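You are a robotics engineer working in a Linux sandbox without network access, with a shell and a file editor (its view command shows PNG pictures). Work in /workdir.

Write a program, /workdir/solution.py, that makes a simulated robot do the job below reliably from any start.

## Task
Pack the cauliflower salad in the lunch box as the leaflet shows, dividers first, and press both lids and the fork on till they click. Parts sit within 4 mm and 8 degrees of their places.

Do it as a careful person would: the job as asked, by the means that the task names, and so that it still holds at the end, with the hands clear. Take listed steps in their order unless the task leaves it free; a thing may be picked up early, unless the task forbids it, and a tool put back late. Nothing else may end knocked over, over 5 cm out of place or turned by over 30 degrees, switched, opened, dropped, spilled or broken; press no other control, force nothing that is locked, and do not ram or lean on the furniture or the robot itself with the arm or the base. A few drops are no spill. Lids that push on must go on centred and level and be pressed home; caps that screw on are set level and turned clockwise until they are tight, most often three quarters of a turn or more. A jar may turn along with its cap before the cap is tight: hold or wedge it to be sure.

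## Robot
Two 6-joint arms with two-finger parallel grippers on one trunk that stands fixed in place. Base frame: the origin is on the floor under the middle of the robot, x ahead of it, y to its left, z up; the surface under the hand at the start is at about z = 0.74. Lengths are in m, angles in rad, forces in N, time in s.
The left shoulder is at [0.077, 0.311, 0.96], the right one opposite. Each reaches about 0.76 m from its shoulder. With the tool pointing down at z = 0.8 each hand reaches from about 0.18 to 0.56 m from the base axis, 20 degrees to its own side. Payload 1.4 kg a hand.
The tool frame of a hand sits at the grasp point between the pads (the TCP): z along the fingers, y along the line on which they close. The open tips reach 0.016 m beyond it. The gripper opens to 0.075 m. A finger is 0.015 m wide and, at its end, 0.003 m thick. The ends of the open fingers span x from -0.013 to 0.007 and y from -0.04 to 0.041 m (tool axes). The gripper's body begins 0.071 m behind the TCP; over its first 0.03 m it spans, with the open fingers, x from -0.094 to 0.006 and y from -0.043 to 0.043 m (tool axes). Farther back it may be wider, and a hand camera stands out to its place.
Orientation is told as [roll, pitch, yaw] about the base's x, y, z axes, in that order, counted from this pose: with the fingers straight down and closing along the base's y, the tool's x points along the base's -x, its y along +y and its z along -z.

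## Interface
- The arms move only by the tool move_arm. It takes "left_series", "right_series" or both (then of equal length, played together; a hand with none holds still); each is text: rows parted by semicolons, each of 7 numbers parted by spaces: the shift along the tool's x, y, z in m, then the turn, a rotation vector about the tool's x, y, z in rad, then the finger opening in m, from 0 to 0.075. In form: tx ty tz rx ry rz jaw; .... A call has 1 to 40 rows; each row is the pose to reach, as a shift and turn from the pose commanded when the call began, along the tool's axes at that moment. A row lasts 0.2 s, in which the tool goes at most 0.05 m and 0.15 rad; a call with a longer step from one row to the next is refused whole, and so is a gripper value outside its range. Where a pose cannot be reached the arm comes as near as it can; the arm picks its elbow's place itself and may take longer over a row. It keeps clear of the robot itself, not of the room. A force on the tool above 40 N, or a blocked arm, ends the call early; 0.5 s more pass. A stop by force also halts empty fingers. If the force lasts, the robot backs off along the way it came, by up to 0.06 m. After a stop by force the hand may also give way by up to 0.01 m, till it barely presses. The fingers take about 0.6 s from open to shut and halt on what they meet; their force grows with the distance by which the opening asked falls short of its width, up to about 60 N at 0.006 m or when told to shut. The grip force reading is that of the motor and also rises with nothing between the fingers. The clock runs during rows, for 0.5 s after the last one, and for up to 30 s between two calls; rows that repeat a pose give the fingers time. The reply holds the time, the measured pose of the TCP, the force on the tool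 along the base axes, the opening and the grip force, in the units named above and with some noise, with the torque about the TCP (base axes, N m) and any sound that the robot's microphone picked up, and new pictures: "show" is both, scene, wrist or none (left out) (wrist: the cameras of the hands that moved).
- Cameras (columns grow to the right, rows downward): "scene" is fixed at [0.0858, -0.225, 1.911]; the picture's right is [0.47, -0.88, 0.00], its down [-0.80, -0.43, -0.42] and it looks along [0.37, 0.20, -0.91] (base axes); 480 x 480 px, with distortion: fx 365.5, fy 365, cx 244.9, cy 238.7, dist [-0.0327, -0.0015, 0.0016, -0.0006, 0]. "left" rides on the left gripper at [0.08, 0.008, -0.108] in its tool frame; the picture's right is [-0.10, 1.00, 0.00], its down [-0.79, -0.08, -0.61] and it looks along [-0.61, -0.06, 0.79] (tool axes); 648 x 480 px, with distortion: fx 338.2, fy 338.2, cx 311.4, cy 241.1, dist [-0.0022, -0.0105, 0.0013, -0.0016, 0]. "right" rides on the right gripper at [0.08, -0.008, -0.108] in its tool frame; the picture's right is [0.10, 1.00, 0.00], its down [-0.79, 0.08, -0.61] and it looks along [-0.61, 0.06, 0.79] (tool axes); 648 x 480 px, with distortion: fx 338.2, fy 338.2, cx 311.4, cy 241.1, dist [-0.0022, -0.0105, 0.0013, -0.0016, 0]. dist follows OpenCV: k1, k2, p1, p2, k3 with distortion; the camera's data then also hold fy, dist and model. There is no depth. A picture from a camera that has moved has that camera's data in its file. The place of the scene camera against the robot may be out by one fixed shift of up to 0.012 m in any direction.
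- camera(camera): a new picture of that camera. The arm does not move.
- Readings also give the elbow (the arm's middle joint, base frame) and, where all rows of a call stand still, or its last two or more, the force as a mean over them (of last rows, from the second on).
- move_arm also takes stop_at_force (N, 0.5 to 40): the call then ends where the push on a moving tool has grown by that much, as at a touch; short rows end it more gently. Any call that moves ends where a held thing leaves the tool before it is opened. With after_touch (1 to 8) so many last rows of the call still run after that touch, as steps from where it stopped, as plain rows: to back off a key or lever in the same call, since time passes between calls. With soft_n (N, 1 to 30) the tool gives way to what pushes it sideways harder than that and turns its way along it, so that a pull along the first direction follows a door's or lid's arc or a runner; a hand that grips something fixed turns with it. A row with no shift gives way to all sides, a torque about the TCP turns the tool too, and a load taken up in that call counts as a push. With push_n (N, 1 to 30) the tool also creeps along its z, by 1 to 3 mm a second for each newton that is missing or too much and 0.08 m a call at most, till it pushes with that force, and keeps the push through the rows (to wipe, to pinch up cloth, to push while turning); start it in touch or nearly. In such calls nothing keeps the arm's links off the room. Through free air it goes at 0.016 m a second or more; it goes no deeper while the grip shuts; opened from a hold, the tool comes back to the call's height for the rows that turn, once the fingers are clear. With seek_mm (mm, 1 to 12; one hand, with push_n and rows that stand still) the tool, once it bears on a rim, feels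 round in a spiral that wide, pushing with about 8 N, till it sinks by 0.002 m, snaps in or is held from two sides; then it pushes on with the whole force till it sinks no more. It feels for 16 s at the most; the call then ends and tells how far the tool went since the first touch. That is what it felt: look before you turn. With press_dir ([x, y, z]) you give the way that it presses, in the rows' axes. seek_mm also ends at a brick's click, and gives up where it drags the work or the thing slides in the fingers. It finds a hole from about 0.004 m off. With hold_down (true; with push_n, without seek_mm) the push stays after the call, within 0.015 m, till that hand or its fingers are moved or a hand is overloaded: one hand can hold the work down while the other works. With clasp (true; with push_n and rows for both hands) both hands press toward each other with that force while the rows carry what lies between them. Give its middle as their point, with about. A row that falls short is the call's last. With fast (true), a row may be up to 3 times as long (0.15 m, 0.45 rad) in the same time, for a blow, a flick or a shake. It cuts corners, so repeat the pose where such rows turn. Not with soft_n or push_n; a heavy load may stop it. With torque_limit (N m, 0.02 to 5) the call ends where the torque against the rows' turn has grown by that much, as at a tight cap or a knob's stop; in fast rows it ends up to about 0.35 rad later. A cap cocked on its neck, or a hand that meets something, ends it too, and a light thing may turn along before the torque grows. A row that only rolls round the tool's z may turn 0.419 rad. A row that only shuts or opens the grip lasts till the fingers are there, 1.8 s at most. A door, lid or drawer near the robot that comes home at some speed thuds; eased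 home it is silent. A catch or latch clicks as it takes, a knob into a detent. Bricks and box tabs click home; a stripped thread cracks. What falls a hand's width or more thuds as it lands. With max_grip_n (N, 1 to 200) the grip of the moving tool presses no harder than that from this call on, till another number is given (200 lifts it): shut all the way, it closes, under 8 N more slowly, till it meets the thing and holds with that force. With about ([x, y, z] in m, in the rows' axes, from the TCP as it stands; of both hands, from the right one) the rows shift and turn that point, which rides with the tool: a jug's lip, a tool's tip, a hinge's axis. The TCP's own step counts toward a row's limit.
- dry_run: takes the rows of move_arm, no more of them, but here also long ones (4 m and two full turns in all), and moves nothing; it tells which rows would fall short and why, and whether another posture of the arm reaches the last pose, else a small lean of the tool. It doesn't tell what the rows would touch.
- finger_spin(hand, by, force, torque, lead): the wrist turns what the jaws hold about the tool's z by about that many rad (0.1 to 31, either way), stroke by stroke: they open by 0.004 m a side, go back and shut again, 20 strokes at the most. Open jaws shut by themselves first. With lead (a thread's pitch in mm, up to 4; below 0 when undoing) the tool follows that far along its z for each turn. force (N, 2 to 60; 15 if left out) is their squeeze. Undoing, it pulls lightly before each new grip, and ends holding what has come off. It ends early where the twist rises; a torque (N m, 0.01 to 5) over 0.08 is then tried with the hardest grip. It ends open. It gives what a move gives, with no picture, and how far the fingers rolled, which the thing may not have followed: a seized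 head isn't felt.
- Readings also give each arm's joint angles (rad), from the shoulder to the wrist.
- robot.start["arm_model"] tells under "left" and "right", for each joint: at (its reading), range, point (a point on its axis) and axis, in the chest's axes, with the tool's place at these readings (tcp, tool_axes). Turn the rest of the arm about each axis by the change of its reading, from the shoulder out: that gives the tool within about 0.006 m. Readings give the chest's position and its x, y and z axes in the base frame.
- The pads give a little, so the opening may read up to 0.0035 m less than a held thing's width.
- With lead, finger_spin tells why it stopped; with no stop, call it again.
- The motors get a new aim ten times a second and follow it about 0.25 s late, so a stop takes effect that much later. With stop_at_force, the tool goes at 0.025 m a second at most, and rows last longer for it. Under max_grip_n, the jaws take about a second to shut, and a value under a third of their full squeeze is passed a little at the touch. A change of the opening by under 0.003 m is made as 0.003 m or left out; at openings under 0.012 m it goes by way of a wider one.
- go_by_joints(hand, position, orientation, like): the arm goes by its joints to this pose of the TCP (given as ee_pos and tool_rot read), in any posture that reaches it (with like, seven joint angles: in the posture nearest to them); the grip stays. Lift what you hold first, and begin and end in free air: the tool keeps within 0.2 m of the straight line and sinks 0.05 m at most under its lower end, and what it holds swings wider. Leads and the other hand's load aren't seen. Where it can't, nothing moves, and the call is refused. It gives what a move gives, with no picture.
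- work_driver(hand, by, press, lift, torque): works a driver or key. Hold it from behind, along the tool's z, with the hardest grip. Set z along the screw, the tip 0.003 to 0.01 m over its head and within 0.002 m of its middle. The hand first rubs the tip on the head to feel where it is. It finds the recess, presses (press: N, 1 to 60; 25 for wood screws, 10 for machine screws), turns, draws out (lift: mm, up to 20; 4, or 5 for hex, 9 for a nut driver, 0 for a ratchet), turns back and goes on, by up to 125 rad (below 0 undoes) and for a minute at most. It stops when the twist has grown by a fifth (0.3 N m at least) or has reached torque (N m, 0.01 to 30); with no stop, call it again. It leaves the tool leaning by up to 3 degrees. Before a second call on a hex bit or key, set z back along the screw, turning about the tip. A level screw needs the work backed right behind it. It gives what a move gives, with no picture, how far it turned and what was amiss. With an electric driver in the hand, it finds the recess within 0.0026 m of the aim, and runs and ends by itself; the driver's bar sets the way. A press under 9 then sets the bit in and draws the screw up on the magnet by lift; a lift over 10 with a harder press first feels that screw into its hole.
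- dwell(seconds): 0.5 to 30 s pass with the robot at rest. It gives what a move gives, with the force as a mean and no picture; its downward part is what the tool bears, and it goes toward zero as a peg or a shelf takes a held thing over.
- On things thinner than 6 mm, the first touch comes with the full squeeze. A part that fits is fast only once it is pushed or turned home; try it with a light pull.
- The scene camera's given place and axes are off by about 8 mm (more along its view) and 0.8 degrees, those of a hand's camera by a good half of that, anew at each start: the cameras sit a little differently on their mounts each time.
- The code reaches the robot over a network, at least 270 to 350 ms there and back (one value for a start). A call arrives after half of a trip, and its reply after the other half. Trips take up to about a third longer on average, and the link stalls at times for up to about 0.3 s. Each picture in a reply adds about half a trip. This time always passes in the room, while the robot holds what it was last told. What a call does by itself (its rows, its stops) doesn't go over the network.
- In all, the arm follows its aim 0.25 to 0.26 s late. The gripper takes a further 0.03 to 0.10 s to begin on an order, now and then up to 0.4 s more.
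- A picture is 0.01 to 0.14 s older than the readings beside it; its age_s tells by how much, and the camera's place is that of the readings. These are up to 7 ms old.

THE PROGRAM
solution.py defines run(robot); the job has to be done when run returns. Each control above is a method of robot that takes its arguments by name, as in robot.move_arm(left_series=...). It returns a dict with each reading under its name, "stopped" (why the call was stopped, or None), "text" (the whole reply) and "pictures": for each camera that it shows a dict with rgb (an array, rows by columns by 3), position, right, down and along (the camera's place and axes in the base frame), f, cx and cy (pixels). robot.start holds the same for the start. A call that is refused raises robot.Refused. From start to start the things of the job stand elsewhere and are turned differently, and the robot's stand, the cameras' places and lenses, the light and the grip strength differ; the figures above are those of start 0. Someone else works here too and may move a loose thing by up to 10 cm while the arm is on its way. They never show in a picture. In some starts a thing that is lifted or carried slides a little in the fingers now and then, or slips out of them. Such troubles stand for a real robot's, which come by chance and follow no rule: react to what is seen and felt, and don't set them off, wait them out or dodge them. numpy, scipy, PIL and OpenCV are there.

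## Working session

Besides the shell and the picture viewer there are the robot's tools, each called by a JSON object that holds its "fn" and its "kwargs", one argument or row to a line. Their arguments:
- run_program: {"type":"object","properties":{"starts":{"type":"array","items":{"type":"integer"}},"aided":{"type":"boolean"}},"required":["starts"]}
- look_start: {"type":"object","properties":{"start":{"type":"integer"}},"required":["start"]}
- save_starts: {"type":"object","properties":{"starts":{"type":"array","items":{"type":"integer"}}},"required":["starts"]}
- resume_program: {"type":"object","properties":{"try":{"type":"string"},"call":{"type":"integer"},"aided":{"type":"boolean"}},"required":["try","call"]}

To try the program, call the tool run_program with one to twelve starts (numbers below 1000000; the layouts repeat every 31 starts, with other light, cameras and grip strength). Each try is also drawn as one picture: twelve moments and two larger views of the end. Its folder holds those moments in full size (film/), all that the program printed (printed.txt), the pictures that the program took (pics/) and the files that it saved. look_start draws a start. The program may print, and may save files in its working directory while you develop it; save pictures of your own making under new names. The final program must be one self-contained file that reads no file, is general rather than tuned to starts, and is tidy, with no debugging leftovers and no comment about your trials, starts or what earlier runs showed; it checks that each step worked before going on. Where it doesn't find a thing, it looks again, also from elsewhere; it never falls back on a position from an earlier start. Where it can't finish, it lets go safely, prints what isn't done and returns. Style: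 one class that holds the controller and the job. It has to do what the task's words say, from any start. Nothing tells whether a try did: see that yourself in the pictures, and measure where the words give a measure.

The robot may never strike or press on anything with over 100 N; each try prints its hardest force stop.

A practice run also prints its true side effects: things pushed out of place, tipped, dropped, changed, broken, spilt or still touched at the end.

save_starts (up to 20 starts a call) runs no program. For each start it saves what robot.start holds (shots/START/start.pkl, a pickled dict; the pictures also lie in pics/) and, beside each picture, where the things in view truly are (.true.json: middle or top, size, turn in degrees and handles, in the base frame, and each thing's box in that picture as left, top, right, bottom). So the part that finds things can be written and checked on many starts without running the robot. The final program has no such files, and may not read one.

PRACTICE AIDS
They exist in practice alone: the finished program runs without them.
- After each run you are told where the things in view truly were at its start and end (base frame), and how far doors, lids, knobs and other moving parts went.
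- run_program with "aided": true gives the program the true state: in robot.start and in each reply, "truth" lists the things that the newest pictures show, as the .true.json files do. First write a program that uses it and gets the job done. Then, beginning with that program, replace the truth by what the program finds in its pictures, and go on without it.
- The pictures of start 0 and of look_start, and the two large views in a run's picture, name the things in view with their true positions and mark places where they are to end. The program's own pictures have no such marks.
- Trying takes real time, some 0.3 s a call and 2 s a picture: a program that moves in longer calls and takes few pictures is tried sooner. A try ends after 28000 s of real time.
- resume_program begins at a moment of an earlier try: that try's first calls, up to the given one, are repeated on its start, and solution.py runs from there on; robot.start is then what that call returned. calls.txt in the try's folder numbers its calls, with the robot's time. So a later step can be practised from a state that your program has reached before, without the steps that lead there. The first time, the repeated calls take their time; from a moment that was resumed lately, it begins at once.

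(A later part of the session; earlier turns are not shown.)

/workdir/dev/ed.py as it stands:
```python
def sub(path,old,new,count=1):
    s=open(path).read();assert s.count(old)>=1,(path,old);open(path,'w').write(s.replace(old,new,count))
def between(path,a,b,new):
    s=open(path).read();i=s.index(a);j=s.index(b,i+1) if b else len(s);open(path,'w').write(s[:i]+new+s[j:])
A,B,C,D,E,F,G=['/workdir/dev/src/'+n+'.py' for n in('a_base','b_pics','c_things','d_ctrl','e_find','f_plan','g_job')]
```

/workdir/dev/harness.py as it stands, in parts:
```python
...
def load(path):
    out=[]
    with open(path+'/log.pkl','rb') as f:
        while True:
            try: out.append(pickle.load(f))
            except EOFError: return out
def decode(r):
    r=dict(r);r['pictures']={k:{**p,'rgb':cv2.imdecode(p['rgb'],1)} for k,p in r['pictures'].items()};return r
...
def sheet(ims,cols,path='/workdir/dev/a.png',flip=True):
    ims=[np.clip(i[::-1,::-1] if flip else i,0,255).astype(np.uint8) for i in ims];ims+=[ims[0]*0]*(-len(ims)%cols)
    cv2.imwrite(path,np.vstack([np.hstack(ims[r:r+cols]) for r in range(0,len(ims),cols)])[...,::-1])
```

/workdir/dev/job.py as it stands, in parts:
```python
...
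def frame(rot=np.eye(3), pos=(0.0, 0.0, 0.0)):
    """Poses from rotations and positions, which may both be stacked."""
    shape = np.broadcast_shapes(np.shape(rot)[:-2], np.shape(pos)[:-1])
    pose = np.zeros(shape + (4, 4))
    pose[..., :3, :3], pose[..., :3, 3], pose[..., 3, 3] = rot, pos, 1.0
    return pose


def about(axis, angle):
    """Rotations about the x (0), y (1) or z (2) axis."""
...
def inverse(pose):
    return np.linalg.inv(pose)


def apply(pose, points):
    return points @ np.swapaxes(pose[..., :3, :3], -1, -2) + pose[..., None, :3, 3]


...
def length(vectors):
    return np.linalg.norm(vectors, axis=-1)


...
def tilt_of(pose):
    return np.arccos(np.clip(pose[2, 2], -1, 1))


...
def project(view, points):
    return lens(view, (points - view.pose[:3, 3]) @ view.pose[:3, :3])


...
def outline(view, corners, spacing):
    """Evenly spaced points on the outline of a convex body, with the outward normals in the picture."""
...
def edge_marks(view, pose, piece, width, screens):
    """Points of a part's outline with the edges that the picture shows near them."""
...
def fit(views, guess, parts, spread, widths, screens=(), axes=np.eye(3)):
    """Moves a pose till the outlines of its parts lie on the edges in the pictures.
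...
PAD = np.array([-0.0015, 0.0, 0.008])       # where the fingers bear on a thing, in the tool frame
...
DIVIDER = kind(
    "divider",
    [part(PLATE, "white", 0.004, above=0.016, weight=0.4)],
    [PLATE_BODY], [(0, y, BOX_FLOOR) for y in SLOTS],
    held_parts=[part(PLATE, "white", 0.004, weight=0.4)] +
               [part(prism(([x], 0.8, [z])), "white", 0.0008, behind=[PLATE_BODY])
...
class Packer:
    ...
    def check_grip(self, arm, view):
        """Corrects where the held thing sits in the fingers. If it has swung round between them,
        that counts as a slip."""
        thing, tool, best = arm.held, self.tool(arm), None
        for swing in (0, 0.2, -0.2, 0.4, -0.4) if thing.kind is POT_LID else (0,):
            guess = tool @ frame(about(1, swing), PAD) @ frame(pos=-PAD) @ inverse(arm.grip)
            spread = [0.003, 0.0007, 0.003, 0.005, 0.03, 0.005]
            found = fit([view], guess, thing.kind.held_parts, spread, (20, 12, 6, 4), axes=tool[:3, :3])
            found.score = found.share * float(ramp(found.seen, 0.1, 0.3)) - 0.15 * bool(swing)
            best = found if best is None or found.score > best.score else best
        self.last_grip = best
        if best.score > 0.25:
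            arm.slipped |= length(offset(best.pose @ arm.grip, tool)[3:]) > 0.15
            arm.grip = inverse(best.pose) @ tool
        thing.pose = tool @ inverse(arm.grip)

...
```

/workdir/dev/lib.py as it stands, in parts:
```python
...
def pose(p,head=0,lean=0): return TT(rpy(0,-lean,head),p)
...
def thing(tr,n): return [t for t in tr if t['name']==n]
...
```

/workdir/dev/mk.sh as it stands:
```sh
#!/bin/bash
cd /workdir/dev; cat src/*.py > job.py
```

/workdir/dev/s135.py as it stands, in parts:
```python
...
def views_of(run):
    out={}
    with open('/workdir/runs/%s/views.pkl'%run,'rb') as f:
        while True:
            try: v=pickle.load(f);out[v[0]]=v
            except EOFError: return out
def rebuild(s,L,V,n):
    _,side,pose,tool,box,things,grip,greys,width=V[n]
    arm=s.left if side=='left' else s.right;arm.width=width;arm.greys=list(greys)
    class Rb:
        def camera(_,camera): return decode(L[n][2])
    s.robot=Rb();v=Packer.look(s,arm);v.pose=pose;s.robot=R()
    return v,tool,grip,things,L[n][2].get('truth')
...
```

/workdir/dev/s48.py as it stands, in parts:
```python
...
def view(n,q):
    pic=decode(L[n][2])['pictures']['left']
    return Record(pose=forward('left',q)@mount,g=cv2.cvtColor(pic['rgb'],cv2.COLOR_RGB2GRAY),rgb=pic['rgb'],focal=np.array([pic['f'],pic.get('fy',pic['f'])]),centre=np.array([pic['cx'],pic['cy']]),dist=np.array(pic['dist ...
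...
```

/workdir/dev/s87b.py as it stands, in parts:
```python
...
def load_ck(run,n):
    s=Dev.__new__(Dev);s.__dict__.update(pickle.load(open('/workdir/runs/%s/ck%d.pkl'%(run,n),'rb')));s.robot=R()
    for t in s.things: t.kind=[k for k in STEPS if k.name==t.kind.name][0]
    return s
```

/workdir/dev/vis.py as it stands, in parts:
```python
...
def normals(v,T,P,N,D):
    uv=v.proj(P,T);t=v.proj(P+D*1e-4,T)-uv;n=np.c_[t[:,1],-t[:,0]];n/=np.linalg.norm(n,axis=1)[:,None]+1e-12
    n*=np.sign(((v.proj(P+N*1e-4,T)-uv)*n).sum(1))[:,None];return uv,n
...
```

```bash
cd /workdir/dev && cat > s150.py <<'EOF'
from harness import *
L=load('../runs/052_start171');ims=[]
for n,(name,kw,r) in enumerate(L):
    if 128<=n<=206 and name=='camera':
        T=r.get('truth') or []
        b=[t for t in T if t['name']=='lunch box'];d=[t for t in T if t['name']=='divider']
        print(n,kw,[(np.round(t['centre'],3).tolist(),round(t['tilt'])) for t in b+d])
        if n in(143,148,199,205): ims.append(list(decode(r)['pictures'].values())[0]['rgb'])
sheet(ims,2)
EOF
OMP_NUM_THREADS=1 python s150.py
```

```text
129 {'camera': 'right'} [([0.582, -0.032, 0.765], 0), ([0.587, -0.075, 0.824], 1), ([0.582, -0.021, 0.766], 0)]
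133 {'camera': 'right'} [([0.582, -0.032, 0.765], 0), ([0.578, -0.078, 0.824], 12), ([0.582, -0.021, 0.766], 0)]
136 {'camera': 'right'} [([0.582, -0.032, 0.765], 0), ([0.585, -0.075, 0.824], 11), ([0.582, -0.021, 0.766], 0)]
141 {'camera': 'right'} [([0.584, -0.031, 0.765], 0), ([0.581, -0.076, 0.822], 12), ([0.583, -0.02, 0.766], 0)]
143 {'camera': 'right'} [([0.584, -0.031, 0.765], 0), ([0.587, -0.075, 0.824], 10), ([0.583, -0.02, 0.766], 0)]
148 {'camera': 'right'} [([0.585, -0.031, 0.765], 0), ([0.584, -0.078, 0.832], 19), ([0.584, -0.02, 0.766], 0)]
199 {'camera': 'right'} [([0.574, -0.002, 0.765], 0), ([0.582, -0.078, 0.834], 1), ([0.574, 0.008, 0.766], 0)]
202 {'camera': 'left'} [([0.574, -0.002, 0.765], 0), ([0.324, -0.463, 0.964], 4), ([0.574, 0.008, 0.766], 0)]
205 {'camera': 'right'} [([0.574, -0.002, 0.765], 0), ([0.569, -0.049, 0.83], 5), ([0.574, 0.008, 0.766], 0)]
```

View /workdir/dev/a.png

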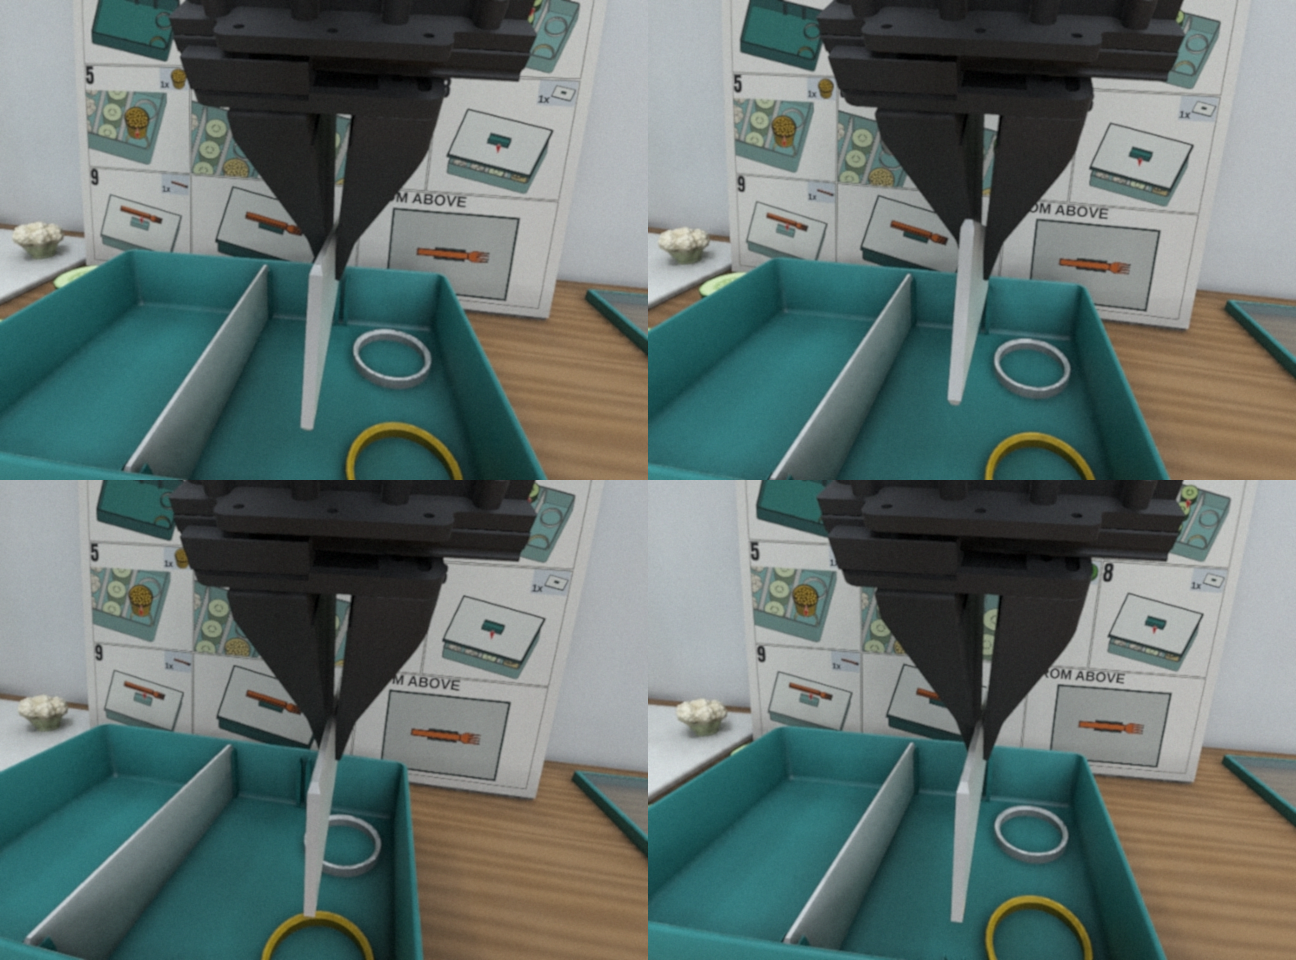

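```bash
cd /workdir/dev && sed -n '/^def fit/,/^def [a-z_]*(.*$/p' src/b_pics.py | head -120; sed -n '/^def part/,/^def fit/p' src/b_pics.py | head -120; cat s135.py | head -60
```

```text
def fit(views, guess, parts, spread, widths, screens=(), axes=np.eye(3)):
    """Moves a pose till the outlines of its parts lie on the edges in the pictures.

    spread is the uncertainty of the guess along and about the axes, widths are the search widths in
    pixels, and screens are solids that may hide the thing. Also tells how much of the outline was
    in view, as a part (seen) and in points (visible), and the share of that which was matched.
    """
    root = np.kron(np.eye(2), axes) / spread
    pose, prior = guess, root @ root.T
    for width in widths:
        marks = [edge_marks(view, pose, piece, width, screens) for view in views for piece in parts]
        visible = sum(mark.visible for mark in marks)
        seen = visible / max(sum(mark.wanted for mark in marks), 1)
        if sum(len(mark.own) for mark in marks) < 6:
            return Record(pose=guess, information=prior, share=0.0, seen=seen, visible=visible)
        merit = np.concatenate([mark.merit for mark in marks])
        trust = np.concatenate([mark.merit * mark.weight for mark in marks]) ** 2
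        scale, firm = np.concatenate([mark.scale for mark in marks]), prior * (10 if width > 10 else 1)
        for _ in range(4):
            misses, rows = [], []
            for mark in marks:
                points = apply(pose, mark.own)
                along = (project(mark.view, points + np.eye(4, 3)[:, None] * 1e-5) - mark.edges) * mark.normals
                slope = (along[:3] - along[3]).sum(-1).T / 1e-5
                misses.append(along[3].sum(-1))
                rows.append(np.c_[slope, np.cross(points - pose[:3, 3], slope)])
            misses, rows = np.concatenate(misses), np.vstack(rows)
            weights = trust / (scale ** 2 + misses ** 2)
            information = rows.T @ (rows * weights[:, None]) + firm
            pose = moved(pose, -np.linalg.solve(information, rows.T @ (weights * misses) + firm @ offset(pose, guess)))
    share = merit[np.abs(misses) < 2.5 * scale].sum() / visible
    return Record(pose=pose, information=information, share=share, seen=seen, visible=visible)


def spot(points, name, poor=0.1, good=0.5, behind=()):
def part(corners, name, spacing=0.002, above=-1.0, weight=1.0, behind=(), rough=0.0):
    """A convex piece of a thing, its colour and how rough its outline is. That counts from a height
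    on, and where it is not behind the solids that stand for other pieces."""
    return Record(corners=corners, colour=name, spacing=spacing, above=above, weight=weight, behind=behind, rough=rough)


def edge_marks(view, pose, piece, width, screens):
    """Points of a part's outline with the edges that the picture shows near them."""
    points, normals = outline(view, apply(pose, piece.corners), piece.spacing)
    own, pixels, eye = apply(inverse(pose), points), project(view, points), view.pose[:3, 3]
    scale = max(width / 6, 0.5, piece.rough * view.focal[0] / length(pose[:3, 3] - eye))
    gaps, merit, shown = find_edges(view, piece.colour, pixels, normals, max(width, int(3 * scale)))
    wanted = own[:, 2] > piece.above
    free = wanted & ((points - eye) @ view.pose[:3, 2] > 0.03)
    for block in list(screens) + carried(pose, piece.behind):
        free &= ~blocked(eye, points, block)
    good = free & (merit > 0.25)
    return Record(view=view, own=own[good], normals=normals[good], edges=(pixels + gaps[:, None] * normals)[good],
                  merit=merit[good], weight=piece.weight, scale=np.full(good.sum(), scale),
                  wanted=wanted.sum(), visible=(free & (shown | good)).sum())


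def fit(views, guess, parts, spread, widths, screens=(), axes=np.eye(3)):
from s87b import *
def views_of(run):
    out={}
    with open('/workdir/runs/%s/views.pkl'%run,'rb') as f:
        while True:
            try: v=pickle.load(f);out[v[0]]=v
            except EOFError: return out
def rebuild(s,L,V,n):
    _,side,pose,tool,box,things,grip,greys,width=V[n]
    arm=s.left if side=='left' else s.right;arm.width=width;arm.greys=list(greys)
    class Rb:
        def camera(_,camera): return decode(L[n][2])
    s.robot=Rb();v=Packer.look(s,arm);v.pose=pose;s.robot=R()
    return v,tool,grip,things,L[n][2].get('truth')
def draw(v,pose,parts,col,im):
    for p in parts:
        pts,_=outline(v,apply(pose,p.corners),0.002)
        for u in project(v,pts): cv2.circle(im,tuple(np.int32(np.rint(u))),0,col,-1)
if __name__=='__main__':
    run='049_start171';L=load('/workdir/runs/'+run);V=views_of(run);s=load_ck(run,75);ims=[]
    for n in range(76,100):
        name,kw,r=L[n];print(n,name,r.get('right_gripper_width'),r.get('right_ft_force'),[ (np.round(t['centre'],4).tolist(),t['tilt']) for t in r.get('truth') or [] if t['name']=='divider'])
    for n in (77,88,95,218):
        v,tool,grip,things,T=rebuild(s,L,V,n);im=np.ascontiguousarray(np.clip(v.image*1.3,0,255).astype(np.uint8))
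        if grip is not None: draw(v,tool@inverse(grip),DIVIDER.parts,(255,0,0),im)
        ims.append(im)
    sheet(ims,2)
```

```bash
cd /workdir/dev && cat s87b.py | head -30; cat > s151.py <<'EOF'
from s135 import *
import glob,os
D=[]
for run in sorted(os.path.basename(p) for p in glob.glob('../runs/04[5-9]_*')+glob.glob('../runs/05[0-2]_*')):
    try: V=views_of(run)
    except Exception as e: continue
    ns=[n for n,v in V.items() if v[6] is not None and any(t[0]=='divider' and t[3] for t in v[5])]
    cks=sorted(int(os.path.basename(p)[2:-4]) for p in glob.glob('../runs/%s/ck*.pkl'%run))
    if not ns or not cks: continue
    L=load('../runs/'+run);s=load_ck(run,cks[0]);last=-9;first=None;k=0;allv=sorted(V)
    for n in ns:
        v,tool,grip,things,T=rebuild(s,L,V,n)
        prev=V[allv[allv.index(n)-1]]
        if prev[6] is None and prev[1]==V[n][1]: first=grip;k=0
        k+=1
        if k>6 and k%5: continue
        T=[t for t in T or [] if t['name']=='divider']
        if not T or first is None: continue
        m=apply(tool@inverse(grip),np.array([[0,0,.022]]))[0];t=min(T,key=lambda t:length(t['centre']-m))
        b=[t for t in L[n][2]['truth'] if t['name']=='lunch box']
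        v.arm=None;v.image=np.uint8(v.image);v.colours={}
        D.append(Record(run=run,n=n,view=v,tool=tool,grip=grip,first=first,t=t,k=k,box=V[n][4],tbox=b[0] if b else None))
    print(run,len(ns),len(D),flush=True)
print(D[0].t)
pickle.dump(D,open('/tmp/div.pkl','wb'))
EOF
OMP_NUM_THREADS=1 python s151.py 2>&1 | tail -8; ls -la /tmp/div.pkl
```

```text
from devrun import *
class R: 
    n=0;truth=None
def load_ck(run,n):
    s=Dev.__new__(Dev);s.__dict__.update(pickle.load(open('/workdir/runs/%s/ck%d.pkl'%(run,n),'rb')));s.robot=R()
    for t in s.things: t.kind=[k for k in STEPS if k.name==t.kind.name][0]
    return s
051_start65 29 229
052_start156 17 240
052_start160 16 251
052_start162 11 261
052_start171 33 275
052_start47 12 287
052_start65 13 297
{'name': 'divider', 'centre': [0.58, -0.024, 0.837], 'size': [0.155, 0.003, 0.044], 'yaw': 3.0, 'tilt': 0, 'foot_top_z': [0.814, 0.859]}
-rw-r--r-- 1 agent agent 647062586 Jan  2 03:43 /tmp/div.pkl
```

```bash
cd /workdir/dev && cat > e_.py <<'EOF'
from ed import *
sub(B,"screens=(), axes=np.eye(3)):","screens=(), pivot=None):")
sub(B,'''    spread is the uncertainty of the guess along and about the axes, widths are the search widths in
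    pixels, and screens are solids that may hide the thing. Also tells how much of the outline was
    in view, as a part (seen) and in points (visible), and the share of that which was matched.
    """
    root = np.kron(np.eye(2), axes) / spread
''','''    spread is the uncertainty of the guess along and about the base's axes, or those of a pivot; widths
    are the search widths in pixels, and screens are solids that may hide the thing. Also tells how much of
    the outline was in view, as a part (seen) and in points (visible), and the share of that which was matched.
    """
    root = np.eye(6) / spread
    if pivot is not None:
        root = np.kron(np.eye(2), pivot[:3, :3]) / spread
        root[3:, :3] = np.cross(pivot[:3, 3] - guess[:3, 3], root[:3, :3].T).T
''')
sub(F,"(20, 12, 6, 4), axes=tool[:3, :3])","(20, 12, 6, 4), pivot=frame(tool[:3, :3], guess[:3, 3]))")
EOF
python e_.py; ./mk.sh; grep -n "axes=" job.py; cat > s152.py <<'EOF'
from devrun import *
D=pickle.load(open('/tmp/div.pkl','rb'))
def old(d,grip):
    g=d.tool@inverse(grip)
    return fit([d.view],g,DIVIDER.held_parts,[0.003,0.0007,0.003,0.005,0.03,0.005],(20,12,6,4),pivot=frame(d.tool[:3,:3],g[:3,3])),0
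def new(d,grip,sp=(.0015,.0007,.0015,.005,.04,.005),sw=(0,.08,-.08,.16,-.16,.24,-.24,.32,-.32),pen=.1):
    best=None
    for swing in sw:
        piv=d.tool@frame(pos=PAD);g=piv@frame(about(1,swing))@inverse(piv)@d.tool@inverse(grip)
        f=fit([d.view],g,DIVIDER.held_parts,sp,(20,12,6,4),pivot=piv);f.score=f.share-pen*abs(swing)
        if best is None or f.score>best[0].score: best=f,swing
    return best
def err(d,f):
    m=apply(f.pose,np.array([[0,0,.022]]))[0]-d.t['centre']
    if d.tbox and length(d.box[:2,3]-d.tbox['centre'][:2])<.006: m-=d.box[:3,3]+(0,0,.025)-d.tbox['centre']
    return m
if __name__=='__main__':
    for d in D: d.view.image=np.float32(d.view.image)
    rows=[]
    for d in D:
        tt=np.degrees((d.t['foot_top_z'][1]-d.t['foot_top_z'][0]-.044)/.155)
        o=old(d,d.first)[0];n,sw=new(d,d.first)
        rows.append((tt,np.degrees(tilt_of(o.pose)),np.degrees(tilt_of(n.pose)),*err(d,o)*1e3,*err(d,n)*1e3,o.share,n.share,sw))
        if tt>3 or abs(rows[-1][2]-tt)>2: print(d.run,d.n,'true %.1f old %.1f new %.1f'%rows[-1][:3],np.round(rows[-1][3:6],1),np.round(rows[-1][6:9],1),np.round(rows[-1][9:],2))
    R=np.array(rows);ok=R[:,0]<3
    print(ok.sum(),'tilt err',np.std((R[ok,1]-R[ok,0])),np.std(R[ok,2]-R[ok,0]),'old',R[ok,3:6].mean(0),R[ok,3:6].std(0),'new',R[ok,6:9].mean(0),R[ok,6:9].std(0))
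EOF
OMP_NUM_THREADS=1 python s152.py
```

```text
046_start126 86 true 0.4 old 0.4 new 3.5 [ 0.8  0.5 -0.9] [-0.2  0.4 -2.8] [0.88 0.89 0.08]
046_start126 92 true -0.0 old 0.2 new 3.8 [-0.  -0.1  0.2] [-0.8 -0.1 -1.9] [0.94 0.96 0.08]
046_start126 120 true 0.4 old 0.7 new 2.4 [ 0.6 -1.  -0.3] [ 0.7 -0.9  0.1] [ 0.97  0.97 -0.08]
046_start126 126 true 0.4 old 0.1 new 3.3 [ 0.6  0.1 -0.7] [ 0.5  0.1 -2.1] [0.89 0.92 0.08]
046_start131 87 true 0.4 old 0.3 new 2.4 [-1.8  0.1  0.8] [-2.7  0.2 -1.1] [0.91 0.97 0.08]
046_start131 94 true 0.7 old 0.8 new 3.6 [-0.1 -1.1  3.4] [-1.3 -1.1  1.4] [0.94 0.95 0.08]
046_start131 99 true -0.0 old 0.4 new 2.6 [-0.7 -1.4 -0.1] [-1.9 -1.3 -1.8] [0.91 0.96 0.08]
046_start131 104 true 0.4 old 0.5 new 3.3 [-1.5 -2.   0.5] [-2.7 -1.9 -1.3] [0.91 0.97 0.08]
046_start138 85 true 0.4 old 0.2 new 2.9 [ 0.7 -0.2 -0.6] [ 0.5 -0.3 -1.5] [0.87 0.97 0.08]
046_start138 91 true -0.0 old 0.3 new 3.2 [ 1.5  0.5 -0.5] [ 1.2  0.4 -1.2] [0.87 0.97 0.08]
046_start138 118 true 0.4 old 0.0 new 2.9 [0.4 0.4 0.1] [-0.   0.2 -0.5] [0.88 0.97 0.08]
046_start138 122 true -0.0 old 0.2 new 3.0 [ 1.   0.1 -0.1] [ 0.5 -0.  -0.7] [0.88 0.97 0.08]
046_start140 89 true 0.7 old 0.1 new 7.2 [ 2.   1.1 -1.6] [-0.4  1.1 -6.5] [0.91 0.96 0.16]
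046_start140 94 true 0.7 old 0.1 new 7.2 [ 0.4 -0.8 -1.9] [-2.  -0.8 -6.7] [0.9  0.96 0.16]
049_start162 113 true 1.1 old 1.2 new 18.1 [-1.5 -1.   3.6] [-5.7 -0.9 -7.2] [0.72 0.9  0.32]
049_start162 123 true 1.5 old 1.5 new 19.3 [2.8 0.5 3. ] [-1.4  0.5 -7.7] [0.66 0.77 0.32]
049_start162 162 true 5.2 old 3.9 new 3.9 [ 2.2 -0.2 -0.5] [ 2.2 -0.2 -0.4] [0.96 0.96 0.  ]
049_start162 172 true 4.8 old 2.2 new 10.7 [ 0.3 -1.3  5.7] [-3.8 -0.7 -5.1] [0.88 0.92 0.24]
049_start162 232 true 0.7 old 1.0 new 3.8 [ 0.6  1.7 -0.4] [2.1 1.5 1.4] [ 0.9   0.9  -0.08]
049_start162 237 true 2.2 old 2.7 new 13.0 [5.4 1.9 0.6] [ 3.7  2.2 -2.1] [0.5  0.65 0.24]
049_start162 356 true 0.7 old 0.4 new 4.1 [-3.  -0.7  1.1] [-3.8 -0.7 -0.8] [0.81 0.84 0.08]
049_start162 363 true 0.7 old 0.3 new 4.0 [-1.1  0.7  2.1] [-2.   0.8  0.2] [0.84 0.87 0.08]
049_start162 385 true 1.1 old 0.7 new 4.5 [-1.2  1.8  1.8] [-2.1  1.9  0. ] [0.84 0.93 0.08]
049_start162 407 true 0.7 old 1.1 new 2.8 [-0.5  0.3  1.3] [-1.4  0.4 -0.6] [0.84 0.88 0.08]
049_start165 122 true 0.4 old 0.7 new 3.1 [-1.   0.1 -0.2] [-0.8 -0.  -1.1] [0.89 0.9  0.08]
049_start165 128 true -0.0 old 0.2 new 3.6 [0.6 0.1 0.8] [ 0.8 -0.1 -0.2] [0.89 0.9  0.08]
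049_start167 118 true 0.4 old 0.2 new 3.3 [0.  0.7 0.3] [-0.9  0.7 -0.7] [0.93 0.93 0.08]
049_start167 121 true 0.4 old 0.7 new 3.4 [-0.7 -0.3 -1.1] [-1.5 -0.2 -2. ] [0.91 0.92 0.08]
049_start171 88 true 8.5 old 0.6 new 8.0 [ 2.1 -0.2  6.8] [-0.6 -0.3  1.9] [0.85 0.95 0.16]
049_start171 95 true 8.5 old 0.8 new 8.3 [ 5.1 -0.7  5.1] [ 2.4 -0.9  0.2] [0.85 0.97 0.16]
049_start171 99 true 8.5 old 0.1 new 7.6 [ 5.5  1.1 10.3] [2.7 1.  5.2] [0.85 0.97 0.16]
049_start171 103 true 7.4 old 0.6 new 7.0 [ 2.6 -1.2  7.3] [ 0.  -1.4  2.2] [0.85 0.97 0.16]
049_start171 113 true 7.4 old 0.9 new 6.7 [7.  2.6 7.2] [4.3 2.4 2.1] [0.83 0.97 0.16]
049_start171 117 true 6.7 old 1.4 new 6.3 [3.6 0.5 6.9] [1.1 0.2 1.7] [0.85 0.97 0.16]
049_start171 140 true 6.3 old 3.6 new 13.8 [ 4.9  1.  11.4] [1.6 0.8 4.2] [0.65 0.93 0.32]
049_start171 169 true 5.9 old 4.1 new 14.3 [-1.2  2.1  9.4] [-4.   1.9  2.3] [0.59 0.83 0.32]
049_start171 185 true 4.4 old 4.6 new 3.3 [0.2 2.1 8. ] [ 0.3 -0.3  2.6] [0.78 0.88 0.16]
049_start171 240 true 2.2 old 3.9 new 8.7 [-2.4  2.4  8.5] [-2.4  1.1  2.9] [0.81 0.79 0.24]
049_start171 324 true 2.2 old 3.3 new 9.2 [2.6 0.2 8. ] [1.3 0.2 2.8] [0.82 0.79 0.24]
049_start171 388 true 3.3 old 1.3 new 7.3 [-0.  -0.1  6.7] [-0.1  0.3  3.6] [0.8  0.76 0.16]
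049_start171 517 true -0.0 old 0.3 new 3.7 [ 0.4 -0.3 -0.9] [ 1.5 -0.1  2.3] [ 0.93  0.96 -0.08]
050_start100 88 true 0.4 old 0.8 new 2.5 [0.2 1.  0.3] [-0.8  1.1 -2. ] [0.95 0.96 0.08]
050_start100 90 true 0.0 old 0.4 new 3.1 [ 0.1 -0.8  0.9] [-1.  -0.7 -1.4] [0.95 0.97 0.08]
050_start100 128 true 0.4 old 0.2 new 2.8 [-0.4  0.4  0.4] [-1.5  0.5 -1.9] [0.93 0.97 0.08]
050_start16 90 true -0.0 old 0.1 new 3.4 [1.2 0.3 0.2] [ 0.2  0.3 -2.1] [0.87 0.97 0.08]
050_start16 92 true 0.4 old 0.4 new 3.8 [ 1.  -0.5 -0.7] [-0.3 -0.6 -3. ] [0.9  0.97 0.08]
050_start16 94 true 0.4 old 0.2 new 3.6 [-0.2 -0.6 -1.6] [-1.4 -0.6 -3.9] [0.9  0.97 0.08]
050_start16 99 true 0.4 old 0.7 new 4.0 [1.2 0.1 0.7] [-0.1  0.1 -1.5] [0.91 0.97 0.08]
050_start16 104 true 0.4 old 0.5 new 3.9 [ 0.3  0.2 -2. ] [-1.   0.1 -4.3] [0.89 0.97 0.08]
050_start16 124 true 0.4 old 0.1 new 3.6 [-0.  -0.2 -0.6] [-1.3 -0.3 -2.9] [0.9  0.97 0.08]
050_start16 143 true 0.7 old 0.8 new 4.0 [2.  0.  1.1] [ 1.1 -0.  -1.2] [0.9  0.97 0.08]
050_start16 160 true 0.4 old 0.3 new 3.1 [-0.3  1.1 -0.2] [-1.3  1.  -2.7] [0.87 0.97 0.08]
050_start16 177 true 5.5 old 0.3 new 4.2 [ 2.1 -0.1  3.1] [ 0.8 -0.3 -0.3] [0.86 0.97 0.08]
050_start16 195 true 4.8 old 1.1 new 3.4 [2.9 1.6 3.7] [1.6 1.4 0.4] [0.87 0.97 0.08]
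050_start16 212 true 3.7 old 2.2 new 2.3 [ 0.4 -0.7  2.5] [-0.8 -0.9 -0.9] [0.86 0.97 0.08]
050_start16 233 true 6.3 old 2.6 new 6.1 [4.9 1.9 5.4] [ 2.   1.5 -1. ] [0.92 0.97 0.16]
050_start162 112 true 0.7 old 0.4 new 3.2 [ 0.8 -2.  -0. ] [-0.3 -1.9 -2.2] [0.94 0.97 0.08]
050_start162 209 true 3.3 old 1.9 new 4.8 [ 0.4 -0.7  1.2] [-0.8 -0.6 -1.3] [0.96 0.97 0.08]
050_start162 335 true 3.3 old 1.6 new 4.7 [ 0.5 -0.6  1. ] [-0.8 -0.6 -1.5] [0.95 0.96 0.08]
050_start162 362 true 3.3 old 1.6 new 4.8 [ 2.4 -1.2  0.3] [ 1.  -1.3 -2.2] [0.96 0.97 0.08]
050_start162 390 true 4.1 old 1.6 new 4.6 [1.8 2.5 0.6] [ 0.5  2.5 -2. ] [0.92 0.97 0.08]
050_start193 88 true 0.4 old 0.2 new 3.1 [-0.9  0.7  0.7] [-2.1  0.8 -1.7] [0.94 0.96 0.08]
050_start193 90 true 0.0 old 0.4 new 3.5 [ 0.1 -1.2  1.1] [-1.2 -1.2 -1.3] [0.96 0.97 0.08]
050_start193 105 true 1.1 old 0.8 new 3.7 [3.2 0.4 3.8] [1.8 0.4 1.4] [0.95 0.97 0.08]
050_start193 209 true 5.5 old 2.2 new 2.4 [ 2.2  0.8 -0.3] [1.9 0.8 0.3] [0.75 0.78 0.  ]
050_start202 245 true 2.6 old 1.9 new 20.7 [-1.7  0.1  4.1] [-4.7  0.1 -3.3] [0.6  0.81 0.32]
050_start47 93 true 0.4 old 0.3 new 7.4 [ 2.1  0.4 -0.4] [-0.5  0.4 -5.2] [0.87 0.97 0.16]
050_start47 94 true 0.4 old 0.3 new 7.4 [ 0.5 -0.8 -0.5] [-2.1 -0.8 -5.3] [0.85 0.97 0.16]
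050_start47 98 true 0.4 old 0.6 new 7.4 [-1.  -1.1 -2.2] [-3.5 -1.2 -7.1] [0.85 0.97 0.16]
050_start47 102 true 0.4 old 0.3 new 6.9 [-2.5 -0.4 -1.5] [-4.9 -0.5 -6.5] [0.87 0.97 0.16]
050_start47 104 true 0.4 old 0.6 new 7.3 [ 1.6  0.4 -0.2] [-0.6  0.4 -5.1] [0.89 0.97 0.16]
050_start47 106 true 0.4 old 0.3 new 7.1 [2.  0.5 1.4] [-0.2  0.5 -3.6] [0.88 0.97 0.16]
050_start47 125 true 0.4 old 0.2 new 3.4 [1.  0.7 0.9] [ 0.2  0.6 -1.9] [0.85 0.97 0.08]
050_start47 142 true 1.5 old 0.9 new 6.7 [ 4.7  1.8 -2.4] [ 1.7  1.7 -7.1] [0.89 0.94 0.16]
050_start47 156 true 0.4 old 1.0 new 8.0 [ 0.1 -0.5 -0.5] [-2.4 -0.5 -5.3] [0.87 0.97 0.16]
050_start47 175 true -0.0 old 0.3 new 7.9 [ 2.1 -0.2 -1.6] [-1.1 -0.3 -6.1] [0.86 0.95 0.16]
050_start47 199 true 0.7 old 1.5 new 8.4 [-2.1  0.1 -0.2] [-4.7  0.  -4.9] [0.87 0.97 0.16]
050_start47 223 true 0.4 old 0.5 new 7.3 [-0.3  1.3 -2.5] [-2.8  1.3 -7.2] [0.85 0.97 0.16]
050_start47 242 true 0.7 old 1.1 new 8.1 [ 0.4  0.2 -0.9] [-2.2  0.1 -5.7] [0.87 0.97 0.16]
050_start47 263 true 0.7 old 1.0 new 8.0 [ 4.7  0.2 -1.5] [ 2.   0.2 -6.3] [0.87 0.97 0.16]
050_start47 289 true -0.0 old 0.7 new 7.8 [-1.   0.3 -3. ] [-3.6  0.2 -7.9] [0.87 0.97 0.16]
050_start47 311 true 0.0 old 0.5 new 7.6 [ 1.2 -0.4 -0.7] [-1.4 -0.5 -5.6] [0.87 0.97 0.16]
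050_start47 334 true -0.0 old 1.1 new 8.2 [ 0.7  0.3 -1.4] [-2.1  0.3 -6.2] [0.87 0.97 0.16]
051_start162 87 true 0.4 old 0.7 new 4.1 [-0.3  0.3  0. ] [0.9 0.2 2.7] [ 0.94  0.96 -0.08]
051_start47 90 true 0.7 old 0.2 new 3.3 [ 0.6 -0.1 -1.7] [-0.2 -0.1 -4.1] [0.86 0.96 0.08]
051_start65 92 true -0.0 old 2.0 new 2.0 [-0.7 -1.5 -0.4] [-0.7 -1.5  0.1] [0.85 0.85 0.  ]
052_start156 139 true 6.3 old 0.7 new 1.3 [0.3 2.8 1.9] [0.6 2.8 0.8] [0.89 0.88 0.  ]
052_start156 144 true 4.8 old 1.8 new 1.4 [ 2.3 -2.5  0.5] [ 2.6 -2.5 -0.5] [0.89 0.88 0.  ]
052_start156 160 true 3.7 old 2.3 new 2.2 [ 1.2 -3.4  2.2] [ 1.  -3.5  0.2] [0.89 0.89 0.08]
052_start160 131 true 8.9 old 0.3 new 9.1 [-1.  -1.4 -1.9] [ 2.4 -1.1  1.4] [ 0.67  0.97 -0.16]
052_start160 135 true 10.7 old 3.2 new 11.1 [-1.7 -0.3 -1.9] [ 1.  -0.1  1.5] [ 0.65  0.97 -0.16]
052_start162 88 true 0.7 old 0.7 new 4.2 [-1.8  0.9  0.5] [-0.7  0.9  3.2] [ 0.94  0.94 -0.08]
052_start162 135 true 4.8 old 6.0 new 6.1 [ 3.2 -0.5  1.4] [ 3.1 -0.5  1.6] [0.92 0.91 0.  ]
052_start171 90 true 0.4 old 0.6 new 7.5 [ 1.2 -0.1 -0.9] [-1.3 -0.2 -5.5] [0.88 0.97 0.16]
052_start171 93 true 0.4 old 0.4 new 7.5 [ 0.6 -0.9 -1.6] [-2.  -1.  -6.2] [0.88 0.97 0.16]
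052_start171 97 true 1.1 old 1.1 new 6.3 [ 1.4 -1.  -0.4] [-1.1 -1.  -5.1] [0.9  0.97 0.16]
052_start171 133 true 11.5 old 0.8 new 12.2 [2.7 2.3 1.7] [-0.4  2.  -1.7] [0.62 0.92 0.24]
052_start171 136 true 10.7 old 1.0 new 11.3 [ 3.1 -0.5  3.7] [ 0.2 -0.8  0.2] [0.68 0.93 0.24]
052_start171 141 true 11.5 old 1.1 new 11.9 [5.1 0.6 2.7] [ 1.9  0.1 -1. ] [0.53 0.93 0.24]
052_start171 205 true 4.8 old 0.5 new 3.2 [1.6 1.8 4.5] [0.6 1.8 2.3] [0.86 0.88 0.08]
052_start171 297 true 0.7 old 3.6 new 9.3 [-0.2  1.2 -2.7] [-4.1  1.  -6.9] [0.64 0.95 0.24]
052_start47 90 true 0.4 old 0.0 new 11.9 [ 2.7 -0.  -2.8] [-0.1 -0.1 -8.8] [0.87 0.9  0.24]
052_start47 92 true 0.4 old 0.5 new 12.2 [ 0.3 -0.8 -2.7] [-2.3 -0.8 -8.7] [0.89 0.9  0.24]
052_start47 97 true 1.8 old 1.4 new 5.9 [ 1.5 -0.8 -2.2] [-0.6 -0.8 -6.8] [0.85 0.92 0.16]
052_start47 101 true 1.8 old 1.2 new 5.8 [ 1.6 -0.5 -1.7] [-0.1 -0.4 -6.3] [0.89 0.92 0.16]
052_start47 104 true 0.7 old 1.3 new 8.0 [ 3.   0.7 -1.4] [ 0.8  0.6 -5.9] [0.87 0.91 0.16]
052_start47 109 true 1.1 old 0.6 new 6.4 [ 0.7 -0.8 -2.8] [-1.3 -0.9 -7.5] [0.87 0.92 0.16]
052_start47 143 true 5.2 old 5.3 new 5.4 [ 1.4  2.  -1.7] [ 1.3  2.  -1.5] [0.92 0.91 0.  ]
052_start47 148 true 1.1 old 1.0 new 4.5 [-1.3 -1.1  3.2] [-0.1 -0.8  4.4] [ 0.89  0.87 -0.08]
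052_start65 131 true 8.9 old 0.8 new 8.9 [ 2.  -1.4 -2.9] [ 1.1 -1.1  0.8] [ 0.66  0.97 -0.16]
052_start65 136 true 8.9 old 0.9 new 9.1 [ 1.8 -0.2 -3.8] [0.5 0.1 0.1] [ 0.65  0.97 -0.16]
052_start65 138 true 8.9 old 1.4 new 10.2 [ 1.5 -0.6 -3.3] [ 0.6 -0.3  1. ] [ 0.66  0.97 -0.24]
052_start65 161 true 1.8 old 1.1 new 7.0 [0.3 0.6 3.4] [3.1 0.4 7.4] [ 0.71  0.73 -0.16]
262 tilt err 0.6545281114520182 2.965645509916009 old [ 0.1494 -0.1066  0.1017] [1.3714 0.8359 1.7745] new [-0.281  -0.1224 -0.8759] [1.5126 0.8198 2.7105]
```

```bash
cd /workdir/dev && cat > s153.py <<'EOF'
from s152 import *
for d in D: d.view.image=np.float32(d.view.image)
SW=(0,.1,-.1,.2,-.2,.3,-.3);out=[]
for d in D:
    tt=np.degrees((d.t['foot_top_z'][1]-d.t['foot_top_z'][0]-.044)/.155);H=[]
    for swing in SW:
        piv=d.tool@frame(pos=PAD);g=piv@frame(about(1,swing))@inverse(piv)@d.tool@inverse(d.first)
        f=fit([d.view],g,DIVIDER.held_parts,[0.003,0.0007,0.003,0.005,0.03,0.005],(20,12,6,4),pivot=piv)
        tr=length(apply(f.pose@inverse(g),piv[None,:3,3])[0]-piv[:3,3])
        H.append((f.share,tr,np.degrees(tilt_of(f.pose)),*err(d,f)*1e3))
    out.append((d.run,d.n,tt,np.degrees(tilt_of(d.tool@inverse(d.first))),np.array(H)))
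pickle.dump(out,open('/tmp/hyp.pkl','wb'))
EOF
OMP_NUM_THREADS=1 python s153.py; cat > s154.py <<'EOF'
import pickle,numpy as np
out=pickle.load(open('/tmp/hyp.pkl','rb'));SW=np.array((0,.1,-.1,.2,-.2,.3,-.3))
for pen,k in((.15,0),(.15,20),(.15,30),(.15,40),(.1,30),(.1,50),(.15,60)):
    fp=[];tp=0;fn=[]
    for run,n,tt,t0,H in out:
        i=np.argmax(H[:,0]-pen*(SW!=0)-k*H[:,1]);sw=abs(tt-t0)>3.3
        if sw and i: tp+=1
        elif sw: fn.append((run[4:],n,round(tt)))
        elif i: fp.append((run[4:],n,round(tt),round(H[i,2])))
    print(pen,k,'tp',tp,'fn',len(fn),'fp',len(fp))
    if (pen,k)==(.15,30): print(fn,fp)
ok=np.array([H[0,2:]-(tt,0,0,0) for run,n,tt,t0,H in out if abs(tt-t0)<2]);print(ok.mean(0),ok.std(0))
EOF
python s154.py
```

```text
0.15 0 tp 9 fn 10 fp 4
0.15 20 tp 9 fn 10 fp 4
0.15 30 tp 9 fn 10 fp 5
[('start171', 88, 9), ('start171', 95, 9), ('start171', 99, 9), ('start171', 103, 7), ('start171', 113, 7), ('start171', 117, 7), ('start16', 177, 6), ('start193', 209, 6), ('start156', 139, 6), ('start171', 205, 5)] [('start162', 113, 1, 18), ('start162', 123, 1, 18), ('start162', 172, 5, 9), ('start171', 140, 6, 13), ('start171', 169, 6, 13)]
0.15 40 tp 9 fn 10 fp 4
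0.1 30 tp 9 fn 10 fp 9
0.1 50 tp 9 fn 10 fp 9
0.15 60 tp 9 fn 10 fp 4
[ 0.0751287   0.17933002 -0.09201296  0.13973257] [0.62165084 1.38171067 0.8610753  1.915402  ]
```

```bash
cd /workdir/dev && cat > s155.py <<'EOF'
from s152 import *
ims=[]
for run,n in (('049_start171',88),('052_start171',90),('052_start171',205),('052_start156',139),('049_start162',113),('052_start65',131)):
    d=[d for d in D if d.run==run and d.n==n][0];v=d.view;im=np.ascontiguousarray(np.clip(v.image*1.3,0,255).astype(np.uint8));v.image=np.float32(v.image)
    im=cv2.resize(im,None,fx=2,fy=2,interpolation=cv2.INTER_CUBIC);g=d.tool@inverse(d.first)
    for i,p in enumerate(DIVIDER.held_parts):
        pts,_=outline(v,apply(g,p.corners),p.spacing)
        for u in project(v,pts): cv2.circle(im,tuple(np.int32(np.rint(2*u+.5))),1,(255,0,0) if i==0 else (0,0,255),-1)
        m=edge_marks(v,g,p,40,())
        if i: print(run,n,i,len(m.own),m.visible,np.round(((m.edges-project(v,apply(g,m.own)))*m.normals).sum(1),0),np.round(m.normals[:,1],1))
    c=int(2*project(v,g[None,:3,3])[0,0]);ims.append(im[:640,c-110:c+110])
sheet(ims,6)
EOF
OMP_NUM_THREADS=1 python s155.py
```

```text
049_start171 88 1 4 4 [1. 1. 0. 0.] [ 1.  1. -1. -1.]
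049_start171 88 2 0 4 [] []
049_start171 88 3 0 0 [] []
049_start171 88 4 0 0 [] []
052_start171 90 1 4 4 [0. 1. 0. 0.] [ 1.  1. -1. -1.]
052_start171 90 2 4 4 [-0. -0.  0.  0.] [ 1.  1. -1. -1.]
052_start171 90 3 0 0 [] []
052_start171 90 4 0 0 [] []
052_start171 205 1 4 4 [ 6.  5. -4. -4.] [ 1.  1. -1. -1.]
052_start171 205 2 0 4 [] []
052_start171 205 3 0 0 [] []
052_start171 205 4 0 0 [] []
052_start156 139 1 4 4 [ 1.  2. -1. -1.] [-1. -1.  1.  1.]
052_start156 139 2 0 4 [] []
052_start156 139 3 0 0 [] []
052_start156 139 4 0 0 [] []
049_start162 113 1 4 4 [  9.   9. -15. -15.] [ 1.  1. -1. -1.]
049_start162 113 2 0 0 [] []
049_start162 113 3 0 0 [] []
049_start162 113 4 0 0 [] []
052_start65 131 1 4 4 [-5. -9. -3. -2.] [-1. -1.  1.  1.]
052_start65 131 2 4 4 [ 15.  15. -14. -27.] [-1. -1.  1.  1.]
052_start65 131 3 0 0 [] []
052_start65 131 4 0 0 [] []
```

View /workdir/dev/a.png

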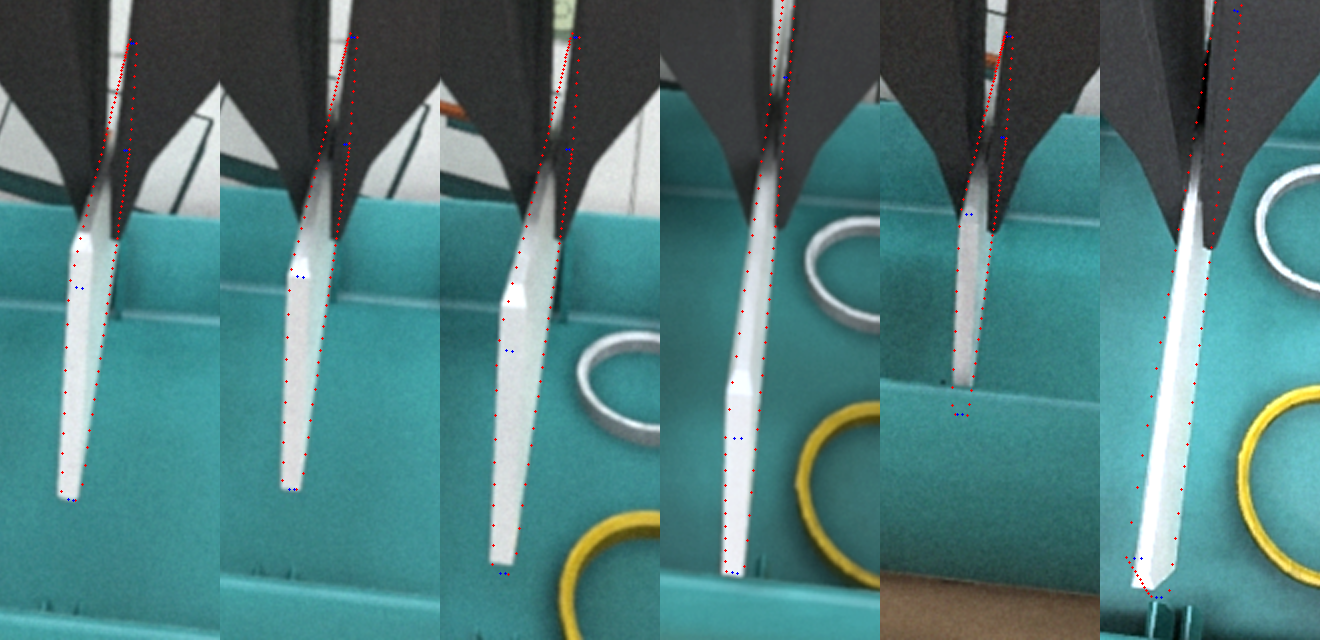

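```bash
cd /workdir/dev && cp src_bak19/b_pics.py src/b_pics.py && python - <<'EOF'
from ed import *
sub(F,"(20, 12, 6, 4), pivot=frame(tool[:3, :3], guess[:3, 3]))","(20, 12, 6, 4), axes=tool[:3, :3])")
EOF
./mk.sh; cat > s156.py <<'EOF'
from s135 import *
L=load('../runs/052_start171')
for n in range(147,200):
    name,kw,r=L[n]
    if name!='camera': print(n,np.round(r['right_ee_pos'],3),np.round(np.degrees(r['right_tool_rot'])),r['right_ft_force'],len(kw.get('right_series','').split(';')))
EOF
python s156.py; ls ../runs/052_start171/film
```

```text
147 [ 0.574 -0.082  0.846] [ -3. -31.   6.] [-0.6, -1.0, -3.5] 11
149 [ 0.496 -0.104  0.841] [  1. -30.  91.] [-7.0, -1.5, -0.4] 30
150 [ 0.493 -0.105  0.829] [  1. -30.  91.] [-0.8, 0.6, 3.3] 7
151 [ 0.495 -0.096  0.827] [  0. -32.  92.] [-0.1, -2.4, 10.5] 7
152 [ 0.499 -0.093  0.825] [ -1. -33.  93.] [-0.6, -2.2, 13.6] 7
153 [ 0.499 -0.093  0.825] [ -1. -33.  93.] [0.7, -1.9, 13.9] 6
154 [ 0.493 -0.101  0.849] [  1. -30.  91.] [-1.0, -0.6, -3.1] 6
155 [ 0.489 -0.097  0.831] [  2. -31.  91.] [-0.9, -1.2, 4.3] 6
156 [ 0.492 -0.094  0.827] [  1. -32.  92.] [-0.4, -1.8, 10.5] 7
157 [ 0.493 -0.094  0.827] [  1. -32.  92.] [-1.2, -3.4, 15.6] 6
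158 [ 0.493 -0.094  0.826] [  1. -32.  92.] [-2.8, -3.9, 14.2] 6
159 [ 0.466 -0.204  0.83 ] [ -3. -27.   3.] [0.0, -0.3, 1.7] 38
160 [ 0.468 -0.204  0.827] [ -3. -29.   2.] [1.1, 1.0, 2.2] 6
161 [ 0.467 -0.204  0.799] [ -3. -28.   2.] [0.9, 0.4, 2.8] 10
162 [ 0.471 -0.203  0.797] [ -3. -29.   2.] [-1.4, -1.1, 5.6] 4
163 [ 0.472 -0.202  0.796] [ -3. -30.   3.] [-1.1, 1.3, 5.8] 5
164 [ 0.472 -0.202  0.796] [ -3. -30.   3.] [-2.2, -0.6, 4.8] 5
165 [ 0.472 -0.202  0.796] [ -3. -30.   3.] [-0.4, 0.6, 3.9] 4
166 [ 0.472 -0.202  0.796] [ -3. -30.   2.] [-0.4, 0.5, 3.5] 4
167 [ 0.476 -0.201  0.789] [ -2. -30.   2.] [-4.9, -0.1, 9.4] 6
168 [ 0.476 -0.201  0.789] [ -2. -30.   2.] [-4.1, -0.4, 7.4] 5
169 [ 0.472 -0.202  0.861] [ -2. -30.   2.] [-0.5, 0.3, -5.3] 15
170 [ 0.462 -0.203  0.832] [ -3. -28.   3.] [-0.1, 0.0, 2.1] 5
171 [ 0.466 -0.202  0.821] [ -3. -28.   3.] [-1.5, -1.5, 2.5] 6
172 [ 0.465 -0.202  0.799] [ -3. -28.   3.] [0.2, -0.4, 1.5] 10
173 [ 0.467 -0.201  0.792] [ -3. -29.   3.] [-1.0, 0.1, 2.4] 5
174 [ 0.469 -0.201  0.792] [ -3. -29.   3.] [0.0, -1.0, 1.4] 3
175 [ 0.474 -0.199  0.788] [ -3. -30.   3.] [-2.7, -0.4, 6.1] 5
176 [ 0.473 -0.199  0.787] [ -3. -30.   3.] [-4.5, -1.6, 5.2] 5
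177 [ 0.471 -0.202  0.859] [ -2. -29.   2.] [-0.8, 0.4, -4.0] 15
178 [ 0.488 -0.16   0.842] [  3. -30.  90.] [-9.0, -1.0, -0.3] 32
179 [ 0.49  -0.158  0.84 ] [  3. -30.  91.] [0.7, -2.0, 8.6] 7
180 [ 0.496 -0.155  0.824] [  0. -32.  92.] [0.9, -1.9, 8.3] 10
181 [ 0.496 -0.154  0.822] [  0. -32.  92.] [-2.8, -1.8, 12.5] 6
182 [ 0.496 -0.154  0.822] [  0. -32.  92.] [-1.0, -2.5, 12.3] 6
183 [ 0.485 -0.164  0.847] [  3. -30.  90.] [-0.1, 0.2, -3.9] 6
184 [ 0.492 -0.163  0.83 ] [  2. -30.  91.] [-5.3, -0.4, 1.7] 6
185 [ 0.492 -0.163  0.807] [  2. -30.  91.] [0.1, 0.4, 3.2] 9
186 [ 0.491 -0.163  0.796] [  2. -30.  91.] [0.6, 0.5, 2.7] 5
187 [ 0.485 -0.164  0.795] [  4. -29.  90.] [0.7, 1.3, 1.4] 4
188 [ 0.49  -0.163  0.795] [  2. -30.  90.] [-0.7, 0.0, 1.9] 5
189 [ 0.49  -0.161  0.783] [  3. -30.  90.] [-0.4, 0.1, 2.5] 6
190 [ 0.491 -0.162  0.777] [  3. -30.  90.] [0.3, 1.3, 4.8] 7
191 [ 0.492 -0.161  0.774] [  2. -31.  90.] [3.4, -1.2, 5.2] 5
192 [ 0.492 -0.163  0.772] [  2. -30.  90.] [-0.5, -0.2, 2.0] 3
193 [ 0.486 -0.163  0.772] [  3. -29.  90.] [-1.0, -0.5, 1.3] 4
194 [ 0.488 -0.159  0.772] [  3. -30.  91.] [-1.4, -0.3, 2.5] 4
195 [ 0.489 -0.16   0.771] [  2. -30.  91.] [0.0, -0.4, 2.6] 4
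196 [ 0.49  -0.16   0.771] [  2. -30.  91.] [3.7, -0.5, 4.7] 3
197 [ 0.487 -0.164  0.842] [  3. -30.  90.] [0.0, 1.5, -4.1] 14
198 [ 0.566 -0.08   0.844] [ -4. -29.   7.] [-8.8, -6.0, -0.9] 30
00_0s.png
01_34s.png
02_68s.png
03_98s.png
04_134s.png
05_178s.png
06_211s.png
07_294s.png
08_373s.png
09_476s.png
10_593s.png
11_727s.png
```

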